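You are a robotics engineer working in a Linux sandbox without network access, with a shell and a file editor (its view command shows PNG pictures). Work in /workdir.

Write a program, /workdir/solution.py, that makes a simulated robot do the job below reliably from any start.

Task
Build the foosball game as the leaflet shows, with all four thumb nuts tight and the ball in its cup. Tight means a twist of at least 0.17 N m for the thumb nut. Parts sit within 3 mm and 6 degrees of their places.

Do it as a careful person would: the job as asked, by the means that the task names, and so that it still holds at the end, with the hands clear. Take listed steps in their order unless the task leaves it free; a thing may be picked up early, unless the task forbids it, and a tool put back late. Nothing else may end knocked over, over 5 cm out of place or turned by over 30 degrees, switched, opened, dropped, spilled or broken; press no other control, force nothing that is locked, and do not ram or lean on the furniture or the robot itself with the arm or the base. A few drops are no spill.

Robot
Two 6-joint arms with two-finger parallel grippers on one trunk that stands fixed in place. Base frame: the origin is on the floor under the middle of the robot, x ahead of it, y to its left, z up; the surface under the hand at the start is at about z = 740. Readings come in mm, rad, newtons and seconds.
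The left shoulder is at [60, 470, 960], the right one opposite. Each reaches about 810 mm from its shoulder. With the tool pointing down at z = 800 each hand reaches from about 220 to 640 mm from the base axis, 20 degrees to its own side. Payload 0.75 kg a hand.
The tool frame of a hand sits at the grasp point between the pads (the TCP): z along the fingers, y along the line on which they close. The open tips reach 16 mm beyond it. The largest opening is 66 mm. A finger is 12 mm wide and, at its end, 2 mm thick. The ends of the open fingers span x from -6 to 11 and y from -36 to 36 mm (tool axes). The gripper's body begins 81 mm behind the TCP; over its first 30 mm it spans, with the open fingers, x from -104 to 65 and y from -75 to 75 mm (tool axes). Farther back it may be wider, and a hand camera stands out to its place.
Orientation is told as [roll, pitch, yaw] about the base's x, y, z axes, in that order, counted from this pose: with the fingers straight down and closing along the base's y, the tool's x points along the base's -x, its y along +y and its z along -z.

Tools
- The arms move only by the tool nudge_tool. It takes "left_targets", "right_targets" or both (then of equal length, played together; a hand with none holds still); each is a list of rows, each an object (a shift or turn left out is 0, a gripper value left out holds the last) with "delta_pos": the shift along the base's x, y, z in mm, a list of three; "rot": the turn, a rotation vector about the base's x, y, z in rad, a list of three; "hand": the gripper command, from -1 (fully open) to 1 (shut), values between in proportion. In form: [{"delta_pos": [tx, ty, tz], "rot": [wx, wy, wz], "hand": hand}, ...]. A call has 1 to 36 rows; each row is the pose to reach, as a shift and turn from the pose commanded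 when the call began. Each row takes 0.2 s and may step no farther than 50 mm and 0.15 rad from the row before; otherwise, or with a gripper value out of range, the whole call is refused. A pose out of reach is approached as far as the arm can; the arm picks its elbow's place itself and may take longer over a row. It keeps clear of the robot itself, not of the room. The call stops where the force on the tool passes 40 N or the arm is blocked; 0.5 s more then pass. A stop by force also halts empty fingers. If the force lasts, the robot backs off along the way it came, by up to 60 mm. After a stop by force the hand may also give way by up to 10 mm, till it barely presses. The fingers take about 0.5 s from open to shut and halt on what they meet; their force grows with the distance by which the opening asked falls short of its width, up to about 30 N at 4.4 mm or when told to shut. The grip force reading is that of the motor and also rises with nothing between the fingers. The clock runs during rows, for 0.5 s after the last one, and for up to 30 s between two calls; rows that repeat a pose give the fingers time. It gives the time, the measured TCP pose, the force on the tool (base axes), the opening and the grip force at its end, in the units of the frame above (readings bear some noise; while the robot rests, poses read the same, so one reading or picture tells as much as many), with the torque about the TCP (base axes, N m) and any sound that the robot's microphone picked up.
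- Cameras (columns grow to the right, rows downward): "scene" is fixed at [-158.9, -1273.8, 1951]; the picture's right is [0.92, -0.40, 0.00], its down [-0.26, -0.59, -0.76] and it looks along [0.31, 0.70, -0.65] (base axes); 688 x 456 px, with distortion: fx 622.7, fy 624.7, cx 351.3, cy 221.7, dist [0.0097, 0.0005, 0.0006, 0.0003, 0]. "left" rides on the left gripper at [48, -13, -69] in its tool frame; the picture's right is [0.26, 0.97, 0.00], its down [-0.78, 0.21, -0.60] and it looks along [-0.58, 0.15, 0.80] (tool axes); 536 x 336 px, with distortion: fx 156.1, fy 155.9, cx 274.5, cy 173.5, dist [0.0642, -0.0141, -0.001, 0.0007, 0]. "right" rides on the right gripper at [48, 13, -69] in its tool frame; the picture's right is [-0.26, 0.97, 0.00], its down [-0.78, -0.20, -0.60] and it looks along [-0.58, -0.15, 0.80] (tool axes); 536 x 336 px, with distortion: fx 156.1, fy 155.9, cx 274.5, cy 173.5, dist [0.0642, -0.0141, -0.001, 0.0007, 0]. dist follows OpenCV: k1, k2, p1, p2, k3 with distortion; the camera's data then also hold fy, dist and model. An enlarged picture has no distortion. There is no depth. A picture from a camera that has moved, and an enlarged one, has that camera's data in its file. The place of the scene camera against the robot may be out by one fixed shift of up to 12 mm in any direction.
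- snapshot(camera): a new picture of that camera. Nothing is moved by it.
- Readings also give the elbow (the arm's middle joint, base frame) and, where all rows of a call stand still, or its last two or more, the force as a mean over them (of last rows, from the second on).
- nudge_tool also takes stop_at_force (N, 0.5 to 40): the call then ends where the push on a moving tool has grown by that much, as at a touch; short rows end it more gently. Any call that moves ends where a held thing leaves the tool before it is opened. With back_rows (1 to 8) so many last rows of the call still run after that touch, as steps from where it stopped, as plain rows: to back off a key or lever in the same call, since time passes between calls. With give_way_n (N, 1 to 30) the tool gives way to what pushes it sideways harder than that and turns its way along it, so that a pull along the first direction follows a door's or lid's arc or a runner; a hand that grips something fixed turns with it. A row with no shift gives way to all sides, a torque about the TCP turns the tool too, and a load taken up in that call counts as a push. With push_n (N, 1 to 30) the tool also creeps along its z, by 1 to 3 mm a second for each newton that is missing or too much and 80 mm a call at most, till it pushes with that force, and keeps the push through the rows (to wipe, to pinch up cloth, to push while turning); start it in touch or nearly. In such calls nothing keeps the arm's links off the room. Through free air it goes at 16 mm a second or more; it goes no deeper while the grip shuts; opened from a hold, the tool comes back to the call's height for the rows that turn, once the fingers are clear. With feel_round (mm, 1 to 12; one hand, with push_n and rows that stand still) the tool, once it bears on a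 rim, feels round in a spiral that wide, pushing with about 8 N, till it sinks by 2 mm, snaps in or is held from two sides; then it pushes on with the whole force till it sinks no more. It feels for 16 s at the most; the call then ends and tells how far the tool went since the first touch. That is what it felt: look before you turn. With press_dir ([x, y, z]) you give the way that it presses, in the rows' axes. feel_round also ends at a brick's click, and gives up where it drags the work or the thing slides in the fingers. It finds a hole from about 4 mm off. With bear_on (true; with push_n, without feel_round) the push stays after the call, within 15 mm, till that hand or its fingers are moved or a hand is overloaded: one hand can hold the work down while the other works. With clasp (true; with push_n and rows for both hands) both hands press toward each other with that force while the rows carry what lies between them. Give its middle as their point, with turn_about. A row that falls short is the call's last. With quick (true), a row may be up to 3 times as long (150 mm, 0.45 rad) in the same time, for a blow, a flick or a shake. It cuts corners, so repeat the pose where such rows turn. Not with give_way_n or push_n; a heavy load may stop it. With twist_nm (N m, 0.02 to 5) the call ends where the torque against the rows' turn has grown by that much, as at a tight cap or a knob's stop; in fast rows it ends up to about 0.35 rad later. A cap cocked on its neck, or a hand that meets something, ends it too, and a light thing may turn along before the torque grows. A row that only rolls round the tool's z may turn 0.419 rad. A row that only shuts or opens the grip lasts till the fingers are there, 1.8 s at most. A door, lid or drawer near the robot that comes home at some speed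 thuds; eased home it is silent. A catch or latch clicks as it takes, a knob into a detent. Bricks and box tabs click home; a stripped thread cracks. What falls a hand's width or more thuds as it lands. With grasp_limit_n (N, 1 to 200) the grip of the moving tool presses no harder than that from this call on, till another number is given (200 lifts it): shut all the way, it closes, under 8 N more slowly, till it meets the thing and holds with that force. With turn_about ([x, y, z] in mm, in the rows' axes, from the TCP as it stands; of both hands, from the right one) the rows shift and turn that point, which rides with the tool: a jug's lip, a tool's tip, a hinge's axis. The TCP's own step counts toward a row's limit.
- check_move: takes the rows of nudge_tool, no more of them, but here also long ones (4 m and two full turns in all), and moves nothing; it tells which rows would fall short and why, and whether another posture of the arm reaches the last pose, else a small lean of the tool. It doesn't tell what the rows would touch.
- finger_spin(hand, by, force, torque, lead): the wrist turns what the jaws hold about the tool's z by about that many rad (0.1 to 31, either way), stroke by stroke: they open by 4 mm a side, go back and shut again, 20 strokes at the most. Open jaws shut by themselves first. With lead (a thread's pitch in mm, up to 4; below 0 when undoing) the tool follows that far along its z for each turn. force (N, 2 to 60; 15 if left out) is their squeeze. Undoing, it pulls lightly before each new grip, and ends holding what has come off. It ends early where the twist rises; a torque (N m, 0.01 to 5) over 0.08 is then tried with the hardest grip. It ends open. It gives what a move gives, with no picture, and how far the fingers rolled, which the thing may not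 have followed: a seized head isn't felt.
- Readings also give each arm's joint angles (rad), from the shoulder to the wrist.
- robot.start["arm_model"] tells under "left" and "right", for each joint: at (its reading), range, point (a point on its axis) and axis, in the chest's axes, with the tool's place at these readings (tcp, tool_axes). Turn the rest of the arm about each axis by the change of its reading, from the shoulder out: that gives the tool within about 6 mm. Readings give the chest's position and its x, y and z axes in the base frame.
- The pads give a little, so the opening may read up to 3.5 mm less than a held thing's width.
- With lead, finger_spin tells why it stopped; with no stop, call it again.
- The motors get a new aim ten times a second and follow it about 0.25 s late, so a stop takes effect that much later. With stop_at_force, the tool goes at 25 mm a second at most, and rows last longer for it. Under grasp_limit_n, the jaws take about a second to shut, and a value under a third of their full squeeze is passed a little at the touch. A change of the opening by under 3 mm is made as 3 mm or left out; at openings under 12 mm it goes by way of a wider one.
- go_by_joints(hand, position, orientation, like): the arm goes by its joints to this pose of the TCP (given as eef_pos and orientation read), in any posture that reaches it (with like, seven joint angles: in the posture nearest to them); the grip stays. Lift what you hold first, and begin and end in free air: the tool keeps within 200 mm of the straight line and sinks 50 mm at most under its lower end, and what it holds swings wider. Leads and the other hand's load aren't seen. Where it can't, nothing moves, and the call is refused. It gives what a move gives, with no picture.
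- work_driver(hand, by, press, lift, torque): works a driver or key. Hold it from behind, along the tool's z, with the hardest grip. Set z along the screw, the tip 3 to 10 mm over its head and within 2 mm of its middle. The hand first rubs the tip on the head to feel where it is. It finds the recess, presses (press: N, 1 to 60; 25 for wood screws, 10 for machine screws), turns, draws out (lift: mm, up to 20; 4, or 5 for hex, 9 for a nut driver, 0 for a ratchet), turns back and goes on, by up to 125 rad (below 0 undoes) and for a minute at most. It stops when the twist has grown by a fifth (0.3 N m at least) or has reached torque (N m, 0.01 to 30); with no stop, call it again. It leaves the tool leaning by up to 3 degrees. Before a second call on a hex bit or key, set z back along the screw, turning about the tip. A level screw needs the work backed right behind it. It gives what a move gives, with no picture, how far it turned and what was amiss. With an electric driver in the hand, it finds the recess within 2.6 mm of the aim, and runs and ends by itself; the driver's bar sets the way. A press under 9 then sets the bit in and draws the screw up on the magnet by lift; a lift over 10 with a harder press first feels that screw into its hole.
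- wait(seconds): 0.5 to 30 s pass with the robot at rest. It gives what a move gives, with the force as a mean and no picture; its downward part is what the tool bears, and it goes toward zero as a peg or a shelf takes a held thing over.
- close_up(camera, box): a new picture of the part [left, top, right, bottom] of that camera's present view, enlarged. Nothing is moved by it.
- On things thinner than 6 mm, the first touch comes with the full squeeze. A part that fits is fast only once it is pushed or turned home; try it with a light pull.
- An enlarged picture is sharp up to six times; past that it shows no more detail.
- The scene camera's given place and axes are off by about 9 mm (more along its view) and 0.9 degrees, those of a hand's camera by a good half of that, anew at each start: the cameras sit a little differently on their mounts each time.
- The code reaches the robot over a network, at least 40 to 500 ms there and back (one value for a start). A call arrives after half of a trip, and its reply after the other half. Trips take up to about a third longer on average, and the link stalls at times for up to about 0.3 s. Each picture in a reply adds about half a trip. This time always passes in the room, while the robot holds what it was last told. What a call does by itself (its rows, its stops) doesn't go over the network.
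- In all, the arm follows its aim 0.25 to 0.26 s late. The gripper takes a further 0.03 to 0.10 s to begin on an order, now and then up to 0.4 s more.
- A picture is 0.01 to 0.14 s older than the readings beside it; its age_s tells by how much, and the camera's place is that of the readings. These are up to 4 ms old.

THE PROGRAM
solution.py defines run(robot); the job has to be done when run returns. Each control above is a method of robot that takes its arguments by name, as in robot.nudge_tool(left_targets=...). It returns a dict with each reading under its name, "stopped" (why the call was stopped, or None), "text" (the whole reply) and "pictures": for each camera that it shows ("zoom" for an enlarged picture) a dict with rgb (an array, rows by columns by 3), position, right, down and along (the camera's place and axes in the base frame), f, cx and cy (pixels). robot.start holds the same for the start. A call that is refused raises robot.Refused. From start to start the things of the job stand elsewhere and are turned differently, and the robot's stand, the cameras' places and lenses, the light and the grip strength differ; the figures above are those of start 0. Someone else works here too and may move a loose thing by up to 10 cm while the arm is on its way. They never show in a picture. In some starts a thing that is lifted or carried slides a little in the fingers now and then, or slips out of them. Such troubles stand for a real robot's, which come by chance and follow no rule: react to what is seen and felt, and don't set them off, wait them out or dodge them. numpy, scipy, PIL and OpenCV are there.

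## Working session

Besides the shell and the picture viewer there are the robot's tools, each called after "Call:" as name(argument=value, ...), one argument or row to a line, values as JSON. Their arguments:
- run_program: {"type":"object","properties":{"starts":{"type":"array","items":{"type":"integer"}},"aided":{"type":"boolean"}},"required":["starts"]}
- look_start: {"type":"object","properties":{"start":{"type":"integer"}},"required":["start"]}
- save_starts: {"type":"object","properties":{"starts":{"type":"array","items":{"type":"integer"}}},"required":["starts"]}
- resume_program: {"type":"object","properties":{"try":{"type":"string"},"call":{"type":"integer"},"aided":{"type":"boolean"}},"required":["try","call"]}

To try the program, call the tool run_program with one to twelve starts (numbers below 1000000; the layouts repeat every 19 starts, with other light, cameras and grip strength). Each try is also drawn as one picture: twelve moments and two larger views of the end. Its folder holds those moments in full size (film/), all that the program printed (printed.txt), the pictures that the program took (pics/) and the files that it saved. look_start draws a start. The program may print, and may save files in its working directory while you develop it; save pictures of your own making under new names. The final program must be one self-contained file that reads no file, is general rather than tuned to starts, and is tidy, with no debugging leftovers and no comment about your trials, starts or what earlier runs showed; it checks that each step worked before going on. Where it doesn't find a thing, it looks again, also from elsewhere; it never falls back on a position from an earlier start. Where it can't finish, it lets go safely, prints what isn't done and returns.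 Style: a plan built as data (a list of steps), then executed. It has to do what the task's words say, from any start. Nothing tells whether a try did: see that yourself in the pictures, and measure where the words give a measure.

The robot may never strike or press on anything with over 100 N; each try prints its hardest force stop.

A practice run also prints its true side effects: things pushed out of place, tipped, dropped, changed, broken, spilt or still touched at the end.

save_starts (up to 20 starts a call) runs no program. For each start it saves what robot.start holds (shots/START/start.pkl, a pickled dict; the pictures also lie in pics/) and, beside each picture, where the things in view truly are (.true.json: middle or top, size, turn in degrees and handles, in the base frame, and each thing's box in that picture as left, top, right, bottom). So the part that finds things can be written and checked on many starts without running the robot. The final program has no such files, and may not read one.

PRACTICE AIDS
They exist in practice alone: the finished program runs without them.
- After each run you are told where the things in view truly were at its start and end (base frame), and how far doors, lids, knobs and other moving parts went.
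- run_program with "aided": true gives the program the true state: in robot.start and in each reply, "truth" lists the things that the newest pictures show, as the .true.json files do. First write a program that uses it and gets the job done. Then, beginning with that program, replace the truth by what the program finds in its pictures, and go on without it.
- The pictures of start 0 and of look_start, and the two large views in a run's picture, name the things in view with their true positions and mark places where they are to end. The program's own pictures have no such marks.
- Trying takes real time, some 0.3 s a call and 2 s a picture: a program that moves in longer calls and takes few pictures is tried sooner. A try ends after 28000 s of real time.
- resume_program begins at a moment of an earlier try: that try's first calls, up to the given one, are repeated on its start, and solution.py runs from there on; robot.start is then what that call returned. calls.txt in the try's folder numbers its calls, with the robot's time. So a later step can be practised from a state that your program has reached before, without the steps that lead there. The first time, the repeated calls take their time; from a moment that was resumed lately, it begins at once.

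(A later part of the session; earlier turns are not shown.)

```bash
cd /workdir; cat src/n_hands.py
```

```text
# ---------------------------------------------------------------- taking, seating and screwing

HOVER = 45.0
STROKE, TIGHT, PRYING, NUT_FLATS = 2.8, 0.29, 0.235, 21.3


class Load:
    """A thing in a hand; `hold` is its pose in the tool's frame."""

    def __init__(self, arm, thing, width):
        self.arm, self.thing, self.width = arm, thing, width
        self.hold, self.opening = inverse(arm.tool) @ thing.pose, OPEN

    @property
    def held(self):
        return bool(-4.5 < self.arm.opening - self.width < 2.5 and self.arm.opening > 1.5)

    def ends(self, poses, costs, relief):
        """The best of these poses for the thing as it sits in the fingers."""
        return Ends(self.arm, Grasps([inverse(self.hold)], [self.width], [0]), poses, costs, relief, steepest=STEEPEST_RIGHTING)

    def feasible(self, place, grasp, relief):
        """A pose that was planned for this grasp, or as like it as the hand can make it now that the thing sits otherwise."""
        corners, askew = self.thing.kind.shape.corners, place @ grasp @ self.hold
        poses = np.array([pose(place[:3, 3], between(place, askew, share)[:3, :3]) for share in (0, 0.3, 0.6, 1)])
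        poses[:, 2, 3] += apply(place, corners)[:, 2].min() - carried(poses, corners)[..., 2].min(1)
        ends = self.ends(poses, 4.0 * np.arange(len(poses)), relief)
        return ends.pose[0] if ends.possible[0] else poses[-1]


class Belief:
    """How far a held thing may truly be from where it seems to be: shifts along its x and y, and a turn."""

    def __init__(self):
        self.errors = np.random.default_rng(0).standard_t(4, (2500, 3)) * (0.5, 0.5, 0.25 * DEG)
        self.weights = np.ones(len(self.errors))

    def chances(self, offsets, gate):
        return np.prod([0.5 - 0.5 * np.tanh(excess / 0.4) for excess in gate.excesses(offsets[:, None] + self.errors)], axis=0)

    def best(self, gate):
        offsets = np.vstack([np.zeros(3), -self.errors[:300]])
        return offsets[np.argmax(self.chances(offsets, gate) @ self.weights - 2 * np.abs(offsets) @ (1, 1, 100))]

    def rule_out(self, offsets, gate):
        self.weights *= np.prod(1 - 0.65 * self.chances(np.array(offsets), gate), axis=0)
        self.weights /= self.weights.mean()


def round_about(point, size):
    """The corners of a flat box round a point."""
    return point + block((-size, -size, -0.3 * size), (size, size, 0.3 * size))


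def offset_of(place):
    return np.r_[place[:2, 3], math.atan2(place[1, 0], place[0, 0])]


class Hands(Scout):
    """The things that the hands can do."""

    def __init__(self, robot):
        super().__init__(robot)
        self.load = None

    def close_looks(self, arm, ahead, sizes):
        """A near view of what lies `ahead` of the fingers, and a wider one."""
        return [arm.look(round_about(apply(arm.tool, EZ * ahead), size)) for size in sizes]

    def close_in(self, arm, tool, opening, slack):
        """Slides the open fingers to a pose along their length and shuts them."""
        way = tool[:3, 2]
        arm.grip(opening)
        arm.glide(shifted(tool, -way * 22), 12)
        for _ in range(3):
            arm.dip(shifted(tool, -way * 15), way)
            miss = apply(inverse(tool), apply(arm.tool, PAD)) - PAD + EZ * 15
            record("close in", None, miss=miss)
            if abs(miss[1]) < slack and abs(miss[0]) < 1.5:
                break
        arm.sink(15 - miss[2], way, 4)
        arm.grip(0)

    def let_go(self, arm, opening):
        arm.relax()
        arm.grip(opening)
        self.load = None
        arm.glide(arm.within_reach(arm.tool @ pose(-EZ * 32)), 8)

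    # Taking.

    def hover(self, leg):
        """Looks at a thing from two places just before the grasp; tells whether it lies as the leg was planned for."""
        arm, thing, tool, relief = leg.arm, leg.thing, leg.tool, self.table.relief()
        before = roomiest(arm, [tool @ pose(-EZ * (HOVER + more)) for more in (0, 15, 30, 45)], relief)
        self.go(arm, beside(arm, before, 32, relief), opening=OPEN)
        views = [arm.look(round_about(apply(tool, EZ * 10), 50))]
        self.go(arm, before)
        views += [arm.look(round_about(apply(tool, EZ * 10), size)) for size in (45, 160)[:1 + (thing.kind.shape.reach > 40)]]
        doubt = arm.doubt(thing.pose[:3, 3]) + loose_doubt(thing.kind, thing.pose, 5, 2.5, views[1].eye)
        if not self.refit(views, thing, doubt, 0.27):
            raise Trouble(f"the {thing.kind.name} is not as it was")
        return turns_from(thing.pose, leg.start) < 8 * DEG and norm((thing.pose - leg.start)[:3, 3]) < 7

    def take(self, leg):
        arm, thing = leg.arm, leg.thing
        self.close_in(arm, leg.tool, leg.openings[0], (leg.openings[0] - leg.width) / 6)
        thing.pose = thing.pose @ leg.taking
        self.load = Load(arm, thing, leg.width)
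        record("shut", None, opening=arm.opening, miss=difference(arm.tool, thing.pose @ leg.grasp))
        if not self.load.held:
            raise Trouble(f"the fingers did not get the {thing.kind.name}")
        self.lift()
        self.sight_load(self.close_looks(arm, 12, (35, 160)), 3.0)

    def lift(self):
        """Lifts the held thing a little, and draws it out from under a rod or rail."""
        arm, thing, table = self.load.arm, self.load.thing, self.table
        bulk = apply(arm.tool, np.vstack([opened(arm.opening), apply(self.load.hold, thing.kind.skin)])) + EZ * 10
        if thing.kind.shape.reach < 70 and Relief([other.body for other in table.seated.values()]).gap(bulk, 2) < 0:
            shifts = np.array([spin[:3, 0] * distance for distance in range(6, 66, 6) for spin in spins(12)])
            for shift in shifts[table.relief(thing).gap(bulk + shifts[:, None], 4) > 0][:1]:
                arm.glide(arm.within_reach(shifted(arm.tool, 1.2 * shift + EZ * 10)), 6)
        arm.glide(arm.within_reach(shifted(arm.tool, EZ * 28)), 6)

    def sight_load(self, views, slide):
        """Sees how the thing sits in the fingers; it has likely slid by about `slide`, but may have gone farther.

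        A held ball shows little of its outline and needs no fine aim, so only a good match counts for it.
        """
        load = self.load
        thing, tool, best = load.thing, load.arm.tool, 0.56 * (load.thing.kind is BALL and load.held)
        before, turns = tool @ load.hold, np.array([0.7, 2 if thing.kind.shape.reach > 30 else 0.7, 0.5])
        for size in (slide, 7.0) * load.held:
            thing.pose = before
            doubt = spread(turns * size, np.array([1, 0.4, 1]) * size, tool, apply(tool, PAD) - before[:3, 3])
            share = self.refit(views, thing, doubt)
            if share > best + 0.08 and thing.spans(apply(tool, PAD - 4 * EZ), 5):
                best, load.hold = share, inverse(tool) @ thing.pose
            if best > 0.62:
                break
        thing.pose = tool @ load.hold
        if not best:
            raise Trouble(f"the {thing.kind.name} does not sit in the fingers as it should")

    # Putting down.

    def set_down(self, place, grasp, opening):
        """Puts the held thing down in a free spot, also if it is hard to make out in the fingers."""
        load, table = self.load, self.table
        arm, local = load.arm, inverse(table.cabinet.pose) @ place
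        tool = load.feasible(place, grasp, table.relief(load.thing)) @ inverse(load.hold)
        self.go(arm, arm.within_reach(shifted(tool, EZ * 22)), load)
        with contextlib.suppress(Trouble):
            if place[2, 3] > TABLE + WALL_TOP:
                place = self.sight_both(1.5) @ local
            else:
                self.sight_load(self.close_looks(arm, 12, (35, 160)), 1.5)
        place = load.feasible(place, grasp, table.relief(load.thing))
        arm.glide(shifted(place @ inverse(load.hold), EZ * 13), 8)
        arm.dip(shifted(place @ inverse(load.hold), EZ * 5))
        arm.sink((arm.tool @ load.hold)[2, 3] - place[2, 3] + 2.0)
        load.thing.pose = load.thing.kind.settled(place)[1]
        self.let_go(arm, opening)

    def sight_both(self, slide=0.8):
        """The cabinet's pose and the held thing's, both from the same pictures."""
        arm = self.load.arm
        views = self.close_looks(arm, 16, (38, 160))
        self.sight_load(views, slide)
        return self.sight_cabinet(arm, views)

    def insert(self, step, end):
        """Brings the held thing over its seat, turned about like `end`, down through its gates, and lets it go."""
        load, table = self.load, self.table
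        arm, kind = load.arm, load.thing.kind
        top = max(kind.gates[0].level, 3.0)
        for rise, freedom in ((34 if kind is BALL else 20, math.pi), (10, 35 * DEG)):
            poses, costs = seatings(kind, table.cabinet.pose @ step.release, TUMBLES if kind is BALL else kind.rolls)
            turns = turns_from(poses, end)
            ends = load.ends(poses, np.where(turns <= freedom, costs + turns, np.inf), table.relief(load.thing))
            if not ends.possible[0]:
                raise Trouble(f"the {kind.name} can't be seated as it is held")
            end, target = ends.pose[0], inverse(table.cabinet.pose) @ ends.pose[0]
            over = shifted(end, EZ * (top + rise)) @ inverse(load.hold)
            if rise > 10:
                self.go(arm, arm.within_reach(over), load)
            else:
                above = shifted(over, EZ * max(arm.tool[2, 3] - over[2, 3], 0))
                arm.follow(arm.line(arm.tool, above, 6) + arm.line(above, over, 6))
            cabinet = self.sight_both(2.0)
        seat, roll, belief = levelled(target), inverse(levelled(target)) @ target, Belief()
        if step.screwed:
            standing = self.stand_nut(cabinet, shifted(target, -EZ * step.above))
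            arm.glide(shifted(cabinet @ seat, EZ * (top + 10)) @ inverse(load.hold), 8)
            cabinet = self.sight_both()
            sight = standing[:3, :3] @ (arm.mount[:3, 3] - apply(load.hold, NUT.shape.high * EZ))
            seat = shifted(seat, sight / sight[2] * np.clip((standing @ load.hold)[2, 3] - RAIL_TOP, -2.5, 2.5))
            record("sounded", None, height=(standing @ load.hold)[2, 3] - RAIL_TOP)
        for gate in kind.gates:
            cabinet = self.pass_gate(cabinet, seat, roll, gate, belief)
        self.lower(cabinet @ seat, 0.0 if kind is BALL else -2.0)
        self.let_go(arm, ends.opening[0])

    def stand_nut(self, cabinet, seat):
        """Stands the held nut on the rail beside its seat; gives the tool's pose then, in the cabinet's frame.

        Its true height is known there, and that tells how far off it appears along the line of sight.
        """
        arm = self.load.arm
        tool = max((cabinet @ shifted(seat, EX * 30 * side) @ inverse(self.load.hold) for side in SIDES), key=arm.room)
        arm.glide(shifted(tool, EZ * 19), 8)
        arm.dip(shifted(tool, EZ * 3))
        arm.sink(arm.tool[2, 3] - tool[2, 3] + 5)
        standing = inverse(self.sight_cabinet(arm, self.close_looks(arm, 16, (38, 160)))) @ arm.tool
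        arm.glide(shifted(tool, EZ * 19), 8)
        return standing

    def lower(self, seat, height):
        """Sinks the held thing toward a height over its seat, as long as it follows."""
        arm = self.load.arm
        while True:
            left = (inverse(seat) @ arm.tool @ self.load.hold)[2, 3] - height
            if left < 0.3:
                return
            before = arm.tool[2, 3]
            arm.sink(min(left, 12), step=3)
            if left <= 12 or before - arm.tool[2, 3] < 6:
                return

    def pass_gate(self, cabinet, seat, roll, gate, belief):
        """Tries the likeliest aims in turn until the held thing sinks through a gate."""
        load = self.load
        arm, nut, stops = load.arm, load.thing.kind is NUT, []

        def now():
            return inverse(cabinet @ seat) @ arm.tool @ load.hold

        self.lower(cabinet @ seat, gate.level + 10)
        for _ in range(28):
            aim = belief.best(gate)
            for _ in range(5):
                arm.dip(cabinet @ seat @ flat_pose(*aim[:2], gate.level + 2.5, aim[2]) @ roll @ inverse(load.hold))
                tried = offset_of(now())
                record("dip", None, aim=aim, tried=tried, height=now()[2, 3] - gate.level)
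                chance, best = belief.chances(np.array([tried, aim]), gate) @ belief.weights
                if chance > 0.55 * best:
                    break
            if max(gate.excesses(tried - aim)) > 2.7:
                break
            bias = np.clip(np.median(stops) - 0.3, -0.5, 1.0) if nut and stops else 0.0
            for wanted in gate.depths:
                arm.sink(now()[2, 3] - gate.level + wanted + 2.9)
                record("peck", None, height=now()[2, 3] - gate.level, offset=offset_of(now()))
                cabinet = self.sight_both()
                depth, seen = gate.depth(now()), offset_of(now())
                record("seen", None, height=-depth, offset=seen)
                if depth < wanted + bias or max(gate.misses(seen)) > (1.1 * depth if nut else 5):
                    break
            else:
                return cabinet
            stops.append(depth)
            belief.rule_out([(tried + seen) / 2, seen], gate)
        raise Trouble(f"the {load.thing.kind.name} would not go in")

    def is_seated(self, step, thing, arm=None):
        """Looks from two sides whether a thing sits where it should; first from where `arm` let it go."""
        table, kind = self.table, thing.kind
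        seat = table.cabinet.pose @ (step.release if step.screwed else step.seat)
        thing.pose = min(seat @ kind.twins, key=lambda twin: turns_from(twin, thing.pose))
        local = inverse(table.cabinet.pose) @ thing.pose
        ends = np.outer((-1, 1), EX * min(kind.shape.high[0], 80))
        slants = [thing.pose[:3, :3] @ (x, y, -1) for y in (-0.8, 0.8, -0.5, 0.5) for x in (0, -0.4, 0.4)]
        sightings = []
        for _ in range(2):
            if arm and not sightings:
                arm.grip(OPEN)
                views = self.close_looks(arm, 45, (45, 160))
            else:
                arm = self.face(apply(thing.pose, ends + kind.shape.high * EZ), 190, directions=slants, blockers=table.bodies(thing))
                if not arm:
                    break
                views = [arm.look(thing.corners(25)), arm.look(table.cabinet.corners())]
            sightings.append((views, self.sight_cabinet(arm, views)))
            slants.sort(key=lambda slant: unit(slant) @ unit(thing.middle - views[0].eye))
        views = [view for sighting in sightings for view in self.anchored(*sighting)]
        thing.pose = wanted = table.cabinet.pose @ local
        shows = self.refit(views, thing, spread(2, 2.5) + kind.sway(wanted))
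        miss = (apply(thing.pose, ends) - apply(wanted, ends)) @ wanted[:3, :3]
        miss[:, 2] -= np.clip(miss[:, 2], -step.above * step.screwed, 0)
        record("seated", None, miss=miss.round(1).tolist())
        if not shows or (np.abs(miss) > kind.play).any():
            return False
        table.loose.remove(thing)
        table.seated[step] = thing
        return True

    # Screwing.

    def grip_nut(self, arm, step, nut):
        """Centres the open fingers round a nut on its stud and shuts them; tells its height over its seat."""
        views = self.close_looks(arm, arm.tool[2, 3] - nut.pose[2, 3] - 8, (30, 120))
        cabinet = self.sight_cabinet(arm, views)
        nut.pose = cabinet @ shifted(step.seat, EZ * (nut.pose[2, 3] - TABLE - RAIL_TOP))
        shows = self.refit(views, nut, spread(0.5, (0.7, 0.7, 1.2)))
        x, y, height = apply(inverse(cabinet @ step.seat), nut.pose[:3, 3])
        if not shows or math.hypot(x, y) > 2.5:
            self.table.loose.append(self.table.seated.pop(step))
            raise Trouble("the nut is not on its stud")
        tool = pose(nut.pose[:3, 3] + EZ * NUT_GRIP, swing(arm.tool[:3, 2], -EZ) @ arm.tool[:3, :3])
        nut.pose = self.table.cabinet.pose @ shifted(step.seat, EZ * height)
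        if arm.tool[2, 3] > tool[2, 3] + 10:
            arm.glide(shifted(tool, EZ * 8), 8, opening=38)
        for _ in range(3):
            if norm(arm.tool[:2, 3] - tool[:2, 3]) < 0.8 and abs(arm.tool[2, 3] - tool[2, 3]) < 1.2:
                break
            arm.dip(tool)
        arm.grip(0)
        record("nut", None, height=height, miss=difference(arm.tool, tool), opening=arm.opening)
        if not 18 < arm.opening < 26:
            raise Trouble("the fingers did not get the nut")
        return height

    def tighten(self, step):
        """Turns a nut down stroke by stroke, and then slowly until it takes the twist that counts as tight."""
        nut, bound = self.table.seated[step], False
        over = pose(nut.pose[:3, 3] + EZ * (NUT_GRIP + 24), DOWN)
        arm = max(self.arms, key=lambda a: min(a.link.longest - norm(a.link.wrist(over) - a.link.shoulder), 25) - 5 * (a in self.parked))
        over = over @ flat_pose(0, 0, 0, wrap(-STROKE - arm.reading_for(over)[5]))
        self.go(arm, arm.within_reach(over), opening=OPEN)
        for _ in range(18):
            height = self.grip_nut(arm, step, nut)
            careful = bound or height < 1.7
            tight = careful and self.wring(arm)
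            if not careful:
                bound = bool(arm.roll(STROKE - arm.read[5], 0.4, 0.9, twist_nm=0.14)["stopped"])
                record("stroke", None, stopped=bound, angle=arm.read[5], moment=arm.reply[f"{arm.side}_moment"])
            arm.relax()
            arm.grip(38)
            if tight or bound:
                arm.glide(arm.within_reach(pose(nut.pose[:3, 3] + EZ * (NUT_GRIP + 24), arm.tool[:3, :3])), 8)
            else:
                arm.sink(-5, step=5)
            if tight and height < 2.2:
                nut.pose = self.table.cabinet.pose @ step.seat
                return
            arm.roll(-STROKE - arm.read[5], 0.4)
        raise Trouble("the nut does not get tight")

    def wring(self, arm):
        """Turns a gripped nut step by step, in smaller ones while it binds; tells whether it got tight.

        With a weak grip the nut's corners pry the fingers open before the full twist shows.
        """
        twists, narrowest = [0.0, 0.0], arm.opening
        while arm.read[5] < STROKE - 0.15 and len(twists) < 60 and arm.opening > NUT_FLATS - 0.7:
            angle = min(0.1 if max(twists[-6:]) > 0.15 else 0.35, STROKE - arm.read[5])
            twists.append(arm.roll(angle, 0.4)[f"{arm.side}_moment"][2])
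            narrowest = min(narrowest, arm.opening)
            record("wring", None, twist=twists[-1], opening=arm.opening)
            if sorted(twists[-4:])[-2] > (PRYING if arm.opening > narrowest + 0.55 else TIGHT) or twists[-1] > 1.6 * TIGHT:
                return True
        return False

    # Centring.

    def sight_creep(self, step):
        """How far a seated rod has slid from the middle."""
        table, rod = self.table, self.table.seated[step]
        arm = self.face(rod.corners(), 240)
        if not arm:
            raise Trouble(f"no camera can be turned on the {step.title}")
        views = [arm.look(rod.corners(20)), arm.look(table.cabinet.corners())]
        views = self.anchored(views, self.sight_cabinet(arm, views))
        rod.pose = seat = table.cabinet.pose @ step.seat
        if not self.refit(views, rod, spread(0.2, (5.5, 0.4, 0.4), seat)):
            raise Trouble(f"the {step.title} does not show in its slots")
        record("creep", None, creep=apply(inverse(seat), rod.pose[:3, 3]))
        return apply(inverse(seat), rod.pose[:3, 3])[0]

    def slide(self, step, distance):
        """Takes hold of a seated rod and slides it along its slots."""
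        table, rod = self.table, self.table.seated[step]
        picks = {arm: Ends(arm, grasps_of(rod.kind), rod.pose[None], 0.0, table.relief(rod), margin=8.0) for arm in self.arms}
        leg = min((Leg(arm, rod, pick, pick, True) for arm, pick in picks.items()), key=lambda leg: leg.cost)
        if not np.isfinite(leg.cost):
            raise Trouble(f"no hand reaches the {step.title}")
        arm, places = leg.arm, []
        self.hover(leg)
        self.close_in(arm, leg.tool, leg.openings[0], 1.0)
        for _ in range(12):
            seat = self.sight_cabinet(arm, self.close_looks(arm, 16, (160,))) @ step.seat
            places.append(apply(inverse(seat) @ arm.tool, PAD)[0])
            left = distance - (places[-1] - places[0])
            record("slid", None, left=left)
            if abs(left) < 0.8:
                break
            arm.sink(np.clip(0.7 * left, -2.5, 2.5), seat[:3, 0], 3)
        self.let_go(arm, leg.openings[0])

    def centre(self, step):
        """Slides a rod back to the middle if it has crept along its slots."""
        for _ in range(3):
            creep = self.sight_creep(step)
            if abs(creep) < 1.7:
                return
            self.slide(step, -creep)
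        if abs(self.sight_creep(step)) > 2.2:
            raise Trouble(f"the {step.title} can't be brought to the middle")

    # Towing.

    def grip_pin(self, pin, shift):
        """Takes hold of a stud or pin so that the hand can draw it by this shift."""
        table, choices = self.table, []
        top = table.cabinet.pose @ pose(PINS[pin])
        for arm in self.arms:
            _, tools, costs = Ends(arm, grasps_of(PIN), top @ PIN.twins, 0.0, table.relief()).all
            room = arm.room(pose(shift) @ tools)
            costs = costs + np.maximum(0, 1.5 - room / 12) + 0.3 * (arm in self.parked) + 0.4 * carried(tools, PAD[None])[:, 0, 2]
            choices += [(cost, arm, tool) for cost, tool in zip(costs, tools)]
        cost, arm, tool = min(choices, key=lambda choice: choice[0], default=(np.inf, None, None))
        if not np.isfinite(cost):
            raise Trouble("no hand can take hold of the cabinet")
        local = inverse(table.cabinet.pose) @ tool
        self.go(arm, arm.within_reach(tool @ pose(-EZ * HOVER)), opening=30)
        cabinet = self.sight_cabinet(arm, self.close_looks(arm, HOVER + 16, (45, 160)), 5)
        self.close_in(arm, cabinet @ local, 17, 2.0)
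        for _ in range(3):
            if arm.opening > 8:
                arm.grip(17)
                arm.dip(shifted(arm.tool, EZ * 2.5))
                arm.grip(0)
        record("pin", None, opening=arm.opening)
        if not 2.5 < arm.opening < 8:
            raise Trouble("the fingers did not get the pin")
        return arm

    def station(self, firm, later):
        """Draws the cabinet, pull by pull, to where the firm needs are met, and the later ones as far as can be."""
        table, arm, held, series = self.table, None, None, []
        for made in range(45):
            series = plan_tow(table, self.arms, firm, later, made, held, series)
            if not series:
                break
            pin, heading, steps = series.pop(0)
            series = [[pin, heading, steps - 2]] * (steps > 2) + series
            way = turn(EZ * heading * DEG) @ EX * TOW_STEP
            shift = way * min(steps, 2)
            if pin != held or arm.room(shifted(arm.tool, shift)) < 0:
                if arm:
                    self.let_go(arm, 17)
                arm, held = self.grip_pin(pin, way * steps), pin
                level = arm.tool
            before = arm.tool[:3, 3]
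            arm.haul(arm.within_reach(pose(np.r_[before[:2], level[2, 3]] + shift, level[:3, :3])))
            gone = arm.tool[:3, 3] - before
            centre, yaw = towed(*station_of(table.cabinet.pose), flat(PINS[pin]), flat(gone))
            table.move_cabinet(flat_pose(centre[0].real, centre[0].imag, TABLE, yaw[0]))
            record("pull", None, pin=pin, shift=shift, gone=gone, opening=arm.opening, to=table.cabinet.pose)
            with contextlib.suppress(Trouble):
                if arm.opening > 2.5:
                    self.sight_cabinet(arm, self.close_looks(arm, 30, (200,)), 6)
                    continue
            self.let_go(arm, 17)
            self.locate_cabinet()
            arm = held = None
        if arm:
            self.let_go(arm, 17)
```

```bash
cd /workdir; cat src/o_builder.py src/k_legs.py
```

```text
# ---------------------------------------------------------------- working through the plan

ATTEMPTS = 9


class Builder(Hands):
    """Carries out the steps of the plan, and starts a step afresh where something goes wrong."""

    def __init__(self, robot):
        super().__init__(robot)
        self.done, self.failed_grasps = [], []
        self.tries, self.relay_costs = dict.fromkeys(PLAN, 0), dict.fromkeys(PLAN, RELAY_COST)

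    @property
    def waiting(self):
        return [step for step in PLAN if step not in self.done]

    def margin(self, step):
        """The reach to spare that a step is planned with; it grows with each setback."""
        return float(np.clip(5 + 5 * self.tries[step], 10, 25))

    def needs(self):
        """What each waiting step still asks of the cabinet's station."""
        return {step: [Need.to_seat(step, self.arms, self.table, self.relay_costs[step], self.margin(step))
                       for _ in range(step not in self.table.seated)]
                + [Need.to_tighten(step, self.arms) for _ in range(step.screwed)] for step in self.waiting}

    def candidates(self, step):
        """The loose things that suit a step; one that lies in the cabinet has to go first."""
        return ([thing for thing in self.table.inside() if thing.kind is step.kind]
                or [thing for thing in self.table.loose if thing.kind is step.kind])

    def make_room(self, step):
        """Once the score bars are on, no pin is left to draw the cabinet by: all that follows has to be in reach."""
        table, needs = self.table, self.needs()
        firm = needs.pop(step) + [Need.to_take(thing, self.arms, table) for thing in table.inside() if thing.kind is step.kind]
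        later, things = sum(needs.values(), []), self.candidates(step) * (step not in table.seated)
        if things and all(hemmed_in(thing, self.arms, table) for thing in things):
            self.inspect(things[0])
            firm.append(Berth(things[0]))
        if step.kind in BARS.values() and len(needs) == 1:
            firm, later = firm + later, [Need.to_take(table.seated[rod], self.arms, table) for rod in SLIDING]
        self.station(firm, later)

    def next_step(self):
        """The step of the present stage that is easiest as the cabinet stands."""
        here, needs = station_of(self.table.cabinet.pose), self.needs()
        return min((step for step in needs if step.stage == self.waiting[0].stage),
                   key=lambda step: sum(need.cost(*here)[0] for need in needs[step]))

    def plan(self, step, thing, relays=True):
        return plan_leg(self.arms, self.table, thing, step, self.margin(step), self.failed_grasps, relays)

    def choose(self, step):
        """The leg for the handiest loose thing that suits a step, once the hand hovers before it."""
        things = self.candidates(step)
        if len(things) > 1:
            things.sort(key=lambda thing: getattr(self.plan(step, thing, False), "cost", np.inf))
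        for thing in things:
            self.inspect(thing)
            for again in (True, True, False):
                leg = self.plan(step, thing)
                if not leg or leg.cost > 3 * self.relay_costs[step] + 8 + 10 * (thing.pose[2, 2] < 0.8):
                    break
                record("leg", None, arm=leg.arm.side, cost=leg.cost, last=leg.last, start=leg.tool, end=leg.end @ leg.grasp)
                if self.hover(leg) or not again:
                    return leg
        self.relay_costs[step] += 5
        raise Trouble(f"no hand can bring a {step.kind.name} to its seat")

    def review(self):
        """Looks where the rods have crept to, and whether all that nothing holds down is still in its seat."""
        table, views = self.table, self.locate_cabinet()
        for step in [step for step in self.done if not step.screwed]:
            thing, sliding = table.seated[step], step in SLIDING
            doubt = spread(0.2, (5.5, 0.4, 0.4), thing.pose) + thing.kind.sway(thing.pose) if sliding else spread(1, 1.5)
            found = fit(views, thing.kind.shape, thing.pose, doubt, table.bodies(thing))
            shows = found.share > 0.42 and (sliding or norm((found.pose - thing.pose)[:2, 3]) < 4.5)
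            record("reviewed", None, kind=thing.kind, share=found.share, count=found.count, shows=shows)
            if shows and sliding:
                thing.pose = found.pose
            over = Relief([table.seated[other].body for other in table.seated if other.stage > step.stage])
            if shows or found.count < 15 or over.gap(apply(thing.pose, thing.kind.skin)) < 0 or self.tries[step] > ATTEMPTS:
                continue
            self.done.remove(step)
            table.loose.append(table.seated.pop(step))
            if not self.is_seated(step, thing):
                raise Trouble(f"the {thing.kind.name} has left its seat")
            self.done.append(step)

    def fetch(self, step):
        """Brings a thing to the step's seat, by way of other places where no single grasp will do."""
        table = self.table
        self.tries[step] += 1
        missing = [s.kind for s in self.waiting if s not in table.seated]
        wanted = min(missing.count(step.kind), 1 + (self.tries[step] in (2, 3)))
        if sum(thing.kind is step.kind for thing in table.loose) < wanted or self.tries[step] % 4 == 0:
            self.survey(missing)
        for thing in self.candidates(step):
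            if norm((thing.pose - table.cabinet.pose @ step.seat)[:2, 3]) < 12 and self.is_seated(step, thing):
                return
        self.make_room(step)
        self.review()
        for _ in range(4):
            leg = self.choose(step)
            self.failed_grasps.append(leg.tool)
            self.take(leg)
            if leg.last:
                self.insert(step, leg.end)
                if not self.is_seated(step, leg.thing, leg.arm):
                    raise Trouble(f"the {step.kind.name} is not in its seat")
                return
            self.set_down(leg.end, leg.grasp, leg.openings[1])
        raise Trouble(f"the {step.kind.name} does not get nearer to its seat")

    def carry_out(self, step):
        """Does a step, unless one of an earlier stage has come undone and has to go first."""
        if step.stage > self.waiting[0].stage:
            return
        if step not in self.table.seated:
            self.fetch(step)
        if step.screwed:
            self.make_room(step)
            self.tighten(step)
        self.done.append(step)
        self.failed_grasps.clear()

    def free_hands(self):
        """Puts down what a hand still holds, opens the hands and lifts them clear."""
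        load = self.load
        if load and load.held:
            arm, kind = load.arm, load.thing.kind
            self.lift()
            relief, middle = self.table.relief(load.thing), load.thing.middle[:2]

            def preference(places):
                crowded = sum((relief.under(places, near) > TABLE + 30) | (relief.under(places, -near) < TABLE) for near in (40, 70))
                return (stretch(arm, places) + 0.4 * np.linalg.norm(places - middle, axis=1)
                        + 2 * np.abs(relief.under(places) - TABLE) + 50 * crowded)

            rest = kind.settled(arm.tool @ load.hold)[0]
            poses = np.vstack([pose(EZ * rise) @ leanings(kind, rest, False)[0] for rise in (0, 6)])
            places = spots(kind, rest, relief, self.table.cabinet.pose, preference, 400)
            choices = [load.ends(spot @ poses, 0.5 * poses[:, 2, 3] + 0.04 * (spot[2, 3] - TABLE) + 4 * narrow, relief)
                       for spot, narrow in places]
            best = min(choices, key=lambda ends: ends.cost[0], default=None)
            if best and best.possible[0]:
                self.set_down(best.pose[0], inverse(load.hold), best.opening[0])
        elif load:
            load.thing.pose = load.arm.tool @ load.hold
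        for arm in self.arms:
            if arm not in self.parked:
                self.let_go(arm, min(arm.opening + 12, OPEN))

    def attempt(self, title, action, *arguments):
        """Tells whether the action worked within a few attempts."""
        for count in range(ATTEMPTS):
            self.leniency = min(0.04 * count, 0.12)
            try:
                if count:
                    self.free_hands()
                    self.locate_cabinet()
                action(*arguments)
                return True
            except Trouble as trouble:
                print(f"{title}: {trouble}")
                record("trouble", None, text=str(trouble))
        return False

    def prepare(self):
        self.calibrate()
        self.survey([step.kind for step in PLAN])

    def withdraw(self):
        self.free_hands()
        for arm in self.arms:
            self.park(arm)

    def finish(self):
        for step in SLIDING:
            if not self.attempt(step.title, self.centre, step):
                print(f"not done: centring the {step.title}")
        self.attempt("checking the game", self.review)

    def build(self):
        going = self.attempt("looking round", self.prepare)
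        while going and self.waiting:
            record("checkpoint", None, builder=self)
            step = self.next_step()
            going = self.attempt(step.title, self.carry_out, step)
            if not self.waiting:
                record("checkpoint", None, builder=self)
                self.finish()
        self.attempt("clearing the hands", self.withdraw)


def run(robot):
    builder = Builder(robot)
    builder.build()
    for step in builder.waiting:
        print(f"not done: {step.title}")


# ---------------------------------------------------------------- choosing grasps

STEEP, STEEPEST, STEEPEST_RIGHTING = 37 * DEG, 46 * DEG, 56 * DEG
RELAY_COST = 3.0
TUMBLES = np.array([pose(rotation=turn(axis * DEG)) for axis in grid((-10, 0, 10), range(-24, 25, 8), [0])])


class Grasps:
    """Tool poses in a thing's frame, with the width between the fingers and a cost for each."""

    def __init__(self, tools, widths, costs):
        self.tools, self.widths, self.costs = np.array(tools), np.array(widths, float), np.array(costs, float)


@functools.lru_cache(maxsize=None)
def grasps_of(kind):
    """All ways to hold a kind. It costs extra where the camera misses its marks, or can't tell a nut's tilt."""
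    rows = []
    for (point, line, width, cost), side, angle in itertools.product(kind.grips, SIDES, range(0, 360, 9)):
        upright = -unit(EZ - line * line[2]) if abs(line[2]) < 0.999 else EY
        fingers = turn(line * angle * DEG) @ upright
        rotation = np.column_stack([np.cross(side * line, fingers), side * line, fingers])
        if (kind.rests @ fingers).min() > -math.cos(STEEPEST_RIGHTING):
            continue
        for beyond, extra in ((8.0, 0.0), (4.5, 0.3)):
            tool = pose(point - rotation @ (PAD - EZ * beyond), rotation)
            points = apply(tool, np.vstack([opened(width + 3), BODY_POINTS]))
            if kind.shape.clearance(points, 2).min() > 0.5:
                x, _, z = (apply(inverse(tool), np.reshape(kind.marks, (-1, 3))) - CAMERA).T
                unseen = len(x) and not ((x < 0.08 * z) & (x > -0.45 * z)).any()
                head_on = np.interp(unit(apply(tool, CAMERA) - point)[2], np.cos([26 * DEG, 12 * DEG]), (0, 3)) * (kind is NUT)
                rows.append((tool, width, cost + extra + 1.5 * unseen + head_on))
    return Grasps(*zip(*rows))


class Ends:
    """For each grasp, the best of some poses of a thing: its cost, the pose, and the opening to use there.

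    `margin` is the reach to spare that is wanted, as the thing may come to sit askew in the fingers.
    """

    def __init__(self, arm, grasps, poses, costs, relief, wanted=True, steepest=STEEPEST, margin=1.0):
        upright = -np.einsum("pk,gk->pg", poses[:, 2, :3], grasps.tools[:, :3, 2])
        place, grasp = np.nonzero((upright > math.cos(steepest)) & wanted)
        tools = poses[place] @ grasps.tools[grasp]
        cost = np.broadcast_to(costs, len(poses))[place] + 0.8 * (np.arccos(upright[place, grasp].clip(0, 1)) / (25 * DEG)) ** 2
        if arm:
            room = np.minimum(arm.room(tools), arm.room(pose(EZ * 30) @ tools) + 3)
            cost = cost + np.interp(room, (0, margin, margin + 14), (1 + 0.3 * margin, 1, 0))
            cost[(room < 0) | cramped(tools)] = np.inf
        keep = np.isfinite(cost)
        place, grasp, tools, cost = place[keep], grasp[keep], tools[keep], cost[keep]
        openings = np.minimum(grasps.widths[grasp] + [[11.0], [5.0]], OPEN)
        near = np.array([snags(relief, tools, openings[0]), snags(relief, tools, openings[1]) + 0.7])
        cost, opening = cost + near.min(0), np.choose(near.argmin(0), openings)
        self.all = grasp, tools, cost
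        order = np.argsort(-cost)
        self.cost, self.opening = np.full(len(grasps.tools), np.inf), np.zeros(len(grasps.tools))
        self.pose = np.zeros_like(grasps.tools)
        self.cost[grasp[order]], self.opening[grasp[order]], self.pose[grasp[order]] = cost[order], opening[order], poses[place[order]]

    @property
    def possible(self):
        return np.isfinite(self.cost)


class Leg:
    """One arm takes a thing with one grasp and puts it down: in its seat if `last`, else on the way."""

    def __init__(self, arm, thing, pick, drop, last, extra=0.0):
        grasps = grasps_of(thing.kind)
        costs = grasps.costs + pick.cost + drop.cost
        k = costs.argmin()
        self.arm, self.thing, self.last, self.cost = arm, thing, last, costs[k] + extra
        self.grasp, self.width, self.openings = grasps.tools[k], grasps.widths[k], (pick.opening[k], drop.opening[k])
        self.start, self.taking, self.end = thing.pose, inverse(thing.pose) @ pick.pose[k], drop.pose[k]

    @property
    def tool(self):
        """Where the hand has to be to take the thing as it lies now."""
        return self.thing.pose @ self.taking @ self.grasp


def takings(thing):
    """The poses that a thing may have once the fingers are shut on it, and their costs.

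    Fingers that come a little askew to its flat sides turn it square to them.
    """
    kind = thing.kind
    middle, cants = pose(kind.grips[0][0] * EZ), (0, -9, 9, -16, 16) if len(kind.rolls) == 1 and len(kind.twins) < 3 else (0,)
    poses = np.array([thing.pose @ middle @ pose(rotation=turn(EX * cant * DEG)) @ inverse(middle) for cant in cants])
    return (poses[:, None] @ kind.twins).reshape(-1, 4, 4), np.repeat(0.25 * np.abs(cants), len(kind.twins))


def seatings(kind, place, rolls):
    """The poses in which a thing may go into its seat, and their costs."""
    poses = (place @ kind.twins[:, None] @ rolls).reshape(-1, 4, 4)
    return poses, 6 * (1 - poses[:, 2, 2])


@functools.lru_cache(maxsize=None)
def footprint(kind, rest):
    """Points under a resting thing: where it needs support, and where it needs room."""
    corners = apply(kind.resting(kind.rests[rest]), kind.shape.corners)[:, :2]
    low, high = corners.min(0), corners.max(0)
    middle, half = (low + high) / 2, (high - low) / 2
    return [np.pad(grid(*(np.linspace(m - h, m + h, int(h / 3) + 2) for m, h in zip(middle, size))), ((0, 0), (0, 1)))
            for size in (0.75 * half, half + 4)]


def stretch(arm, places):
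    """How far places on the table are beyond an arm's easy reach."""
    return np.maximum(np.linalg.norm(places - arm.link.shoulder[:2], axis=1) - 530, 0)


def spots(kind, rest, relief, cabinet, preference, count):
    """Level places with room for a thing, the most preferred first, as poses of the support and costs."""
    places = grid(np.arange(200, 720, 7.0), np.arange(-560, 561, 7.0))
    chance = np.random.default_rng(0)
    places = places[np.argsort(preference(places) + chance.uniform(0, 45, len(places)))[:6000]]
    frames = levelled(cabinet) @ np.vstack([spins(24), spins(4), spins(4), spins(4)])[chance.integers(36, size=len(places))]
    frames[:, :2, 3] = places
    support, room = (carried(frames, points) for points in footprint(kind, rest))
    level, around = relief.under(support), relief.under(room, 2)
    frames[:, 2, 3] = level.max(1)
    good = (np.ptp(level, axis=1) < 1.5) & (around.max(1) < level.max(1) + 1.5) & (around.min(1) > TABLE - 5)
    good &= np.isin(np.rint((level.max(1) - TABLE) / 10), (0, 1, 3, 9))
    narrow = np.ptp(around, axis=1) > 3
    perches = [(cabinet @ step.seat @ pose(EZ * RAIL_HEIGHT), 4.0) for step in PLAN if step.kind is RAIL and kind in BARS.values()]
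    perches = [perch for perch in perches if abs(relief.gap(apply(perch[0], footprint(kind, 0)[0]))) < 1.5 and not rest]
    return perches + list(zip(frames[good], 2.5 * narrow[good]))[:count]


def leanings(kind, rest, righting):
    """Poses in which a thing may be let go so that it comes to this rest, and their costs."""
    poses, costs = [kind.resting(kind.rests[rest])], [0.0]
    axes = (EX,) if kind.shape.slender else (EX, EY)
    for side, axis, angle, rise in itertools.product(SIDES, axes, kind.leans * righting, (0, 9)):
        poses.append(shifted(kind.resting(turn(side * axis * angle * DEG) @ kind.rests[rest]), EZ * rise))
        costs.append(1.5 + 0.3 * (angle - min(kind.leans)) + 0.15 * rise)
    return (kind.twins[:, None] @ np.array(poses)).reshape(-1, 4, 4), np.tile(costs, len(kind.twins))


def plan_leg(arms, table, thing, step, margin, avoid=(), relays=True):
    """The cheapest next leg that brings a thing to a step's seat, or nearer to it; or None.

    Grasps like those in `avoid` have failed before.
    """
    kind, grasps, relief, cabinet = thing.kind, grasps_of(thing.kind), table.relief(thing), table.cabinet.pose
    righting = bool(thing.pose[2, 2] < 0.8)
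    steepest = STEEPEST_RIGHTING if righting else STEEPEST
    picks = {arm: Ends(arm, grasps, *takings(thing), relief, steepest=steepest) for arm in arms}
    for pick, failed in itertools.product(picks.values(), avoid):
        pick.cost += 2.0 * (np.abs(pick.pose @ grasps.tools - failed)[:, :3] < (0.3, 0.3, 0.3, 8)).all((1, 2))
    drops = {arm: Ends(arm, grasps, *seatings(kind, cabinet @ step.release, kind.rolls), relief, margin=margin) for arm in arms}
    legs = [Leg(arm, thing, picks[arm], drops[arm], True) for arm in arms]
    pairs = itertools.product((a for a in arms if picks[a].possible.any()), (a for a in arms if drops[a].possible.any()))
    for (first, second), rest in itertools.product(pairs, range(len(kind.rests))):
        if not relays or min(leg.cost for leg in legs) < RELAY_COST + 1.5:
            break
        lifted_out = rest > 0 and rest == kind.settled(thing.pose)[0] and min(leg.cost for leg in legs) > 25
        if rest and kind.rests[rest][2] < thing.pose[2, 2] + 0.5 and not lifted_out:
            continue

        def preference(places):
            return stretch(first, places) + stretch(second, places) + 0.1 * np.linalg.norm(places - thing.middle[:2], axis=1)

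        poses, costs = leanings(kind, rest, righting and not lifted_out)
        places = [(spot, narrow) for spot, narrow in spots(kind, rest, relief, cabinet, preference, 700)
                  if not righting or relief.under(spot[:3, 3], 50 * lifted_out) < TABLE + 12 + 10 * lifted_out]
        for count, (spot, narrow) in enumerate(places[:15 if lifted_out else 100 if righting else None]):
            if count > 20 and min(leg.cost for leg in legs) < RELAY_COST + 0.03 * count:
                break
            drop = Ends(first, grasps, spot @ poses, costs, relief, picks[first].possible, steepest, 8.0)
            if drop.cost.min() < GRAZE + 3 * righting:
                there = Thing(kind, spot @ kind.resting(kind.rests[rest]))
                again = Ends(second, grasps, *takings(there), relief, drops[second].possible)
                onward = min(Leg(second, there, again, drops[second], True).cost, 10 + 3 * rest if righting else np.inf)
                legs.append(Leg(first, thing, picks[first], drop, False, RELAY_COST + narrow + onward))
    best = min(legs, key=lambda leg: leg.cost)
    return best if np.isfinite(best.cost) else None
```

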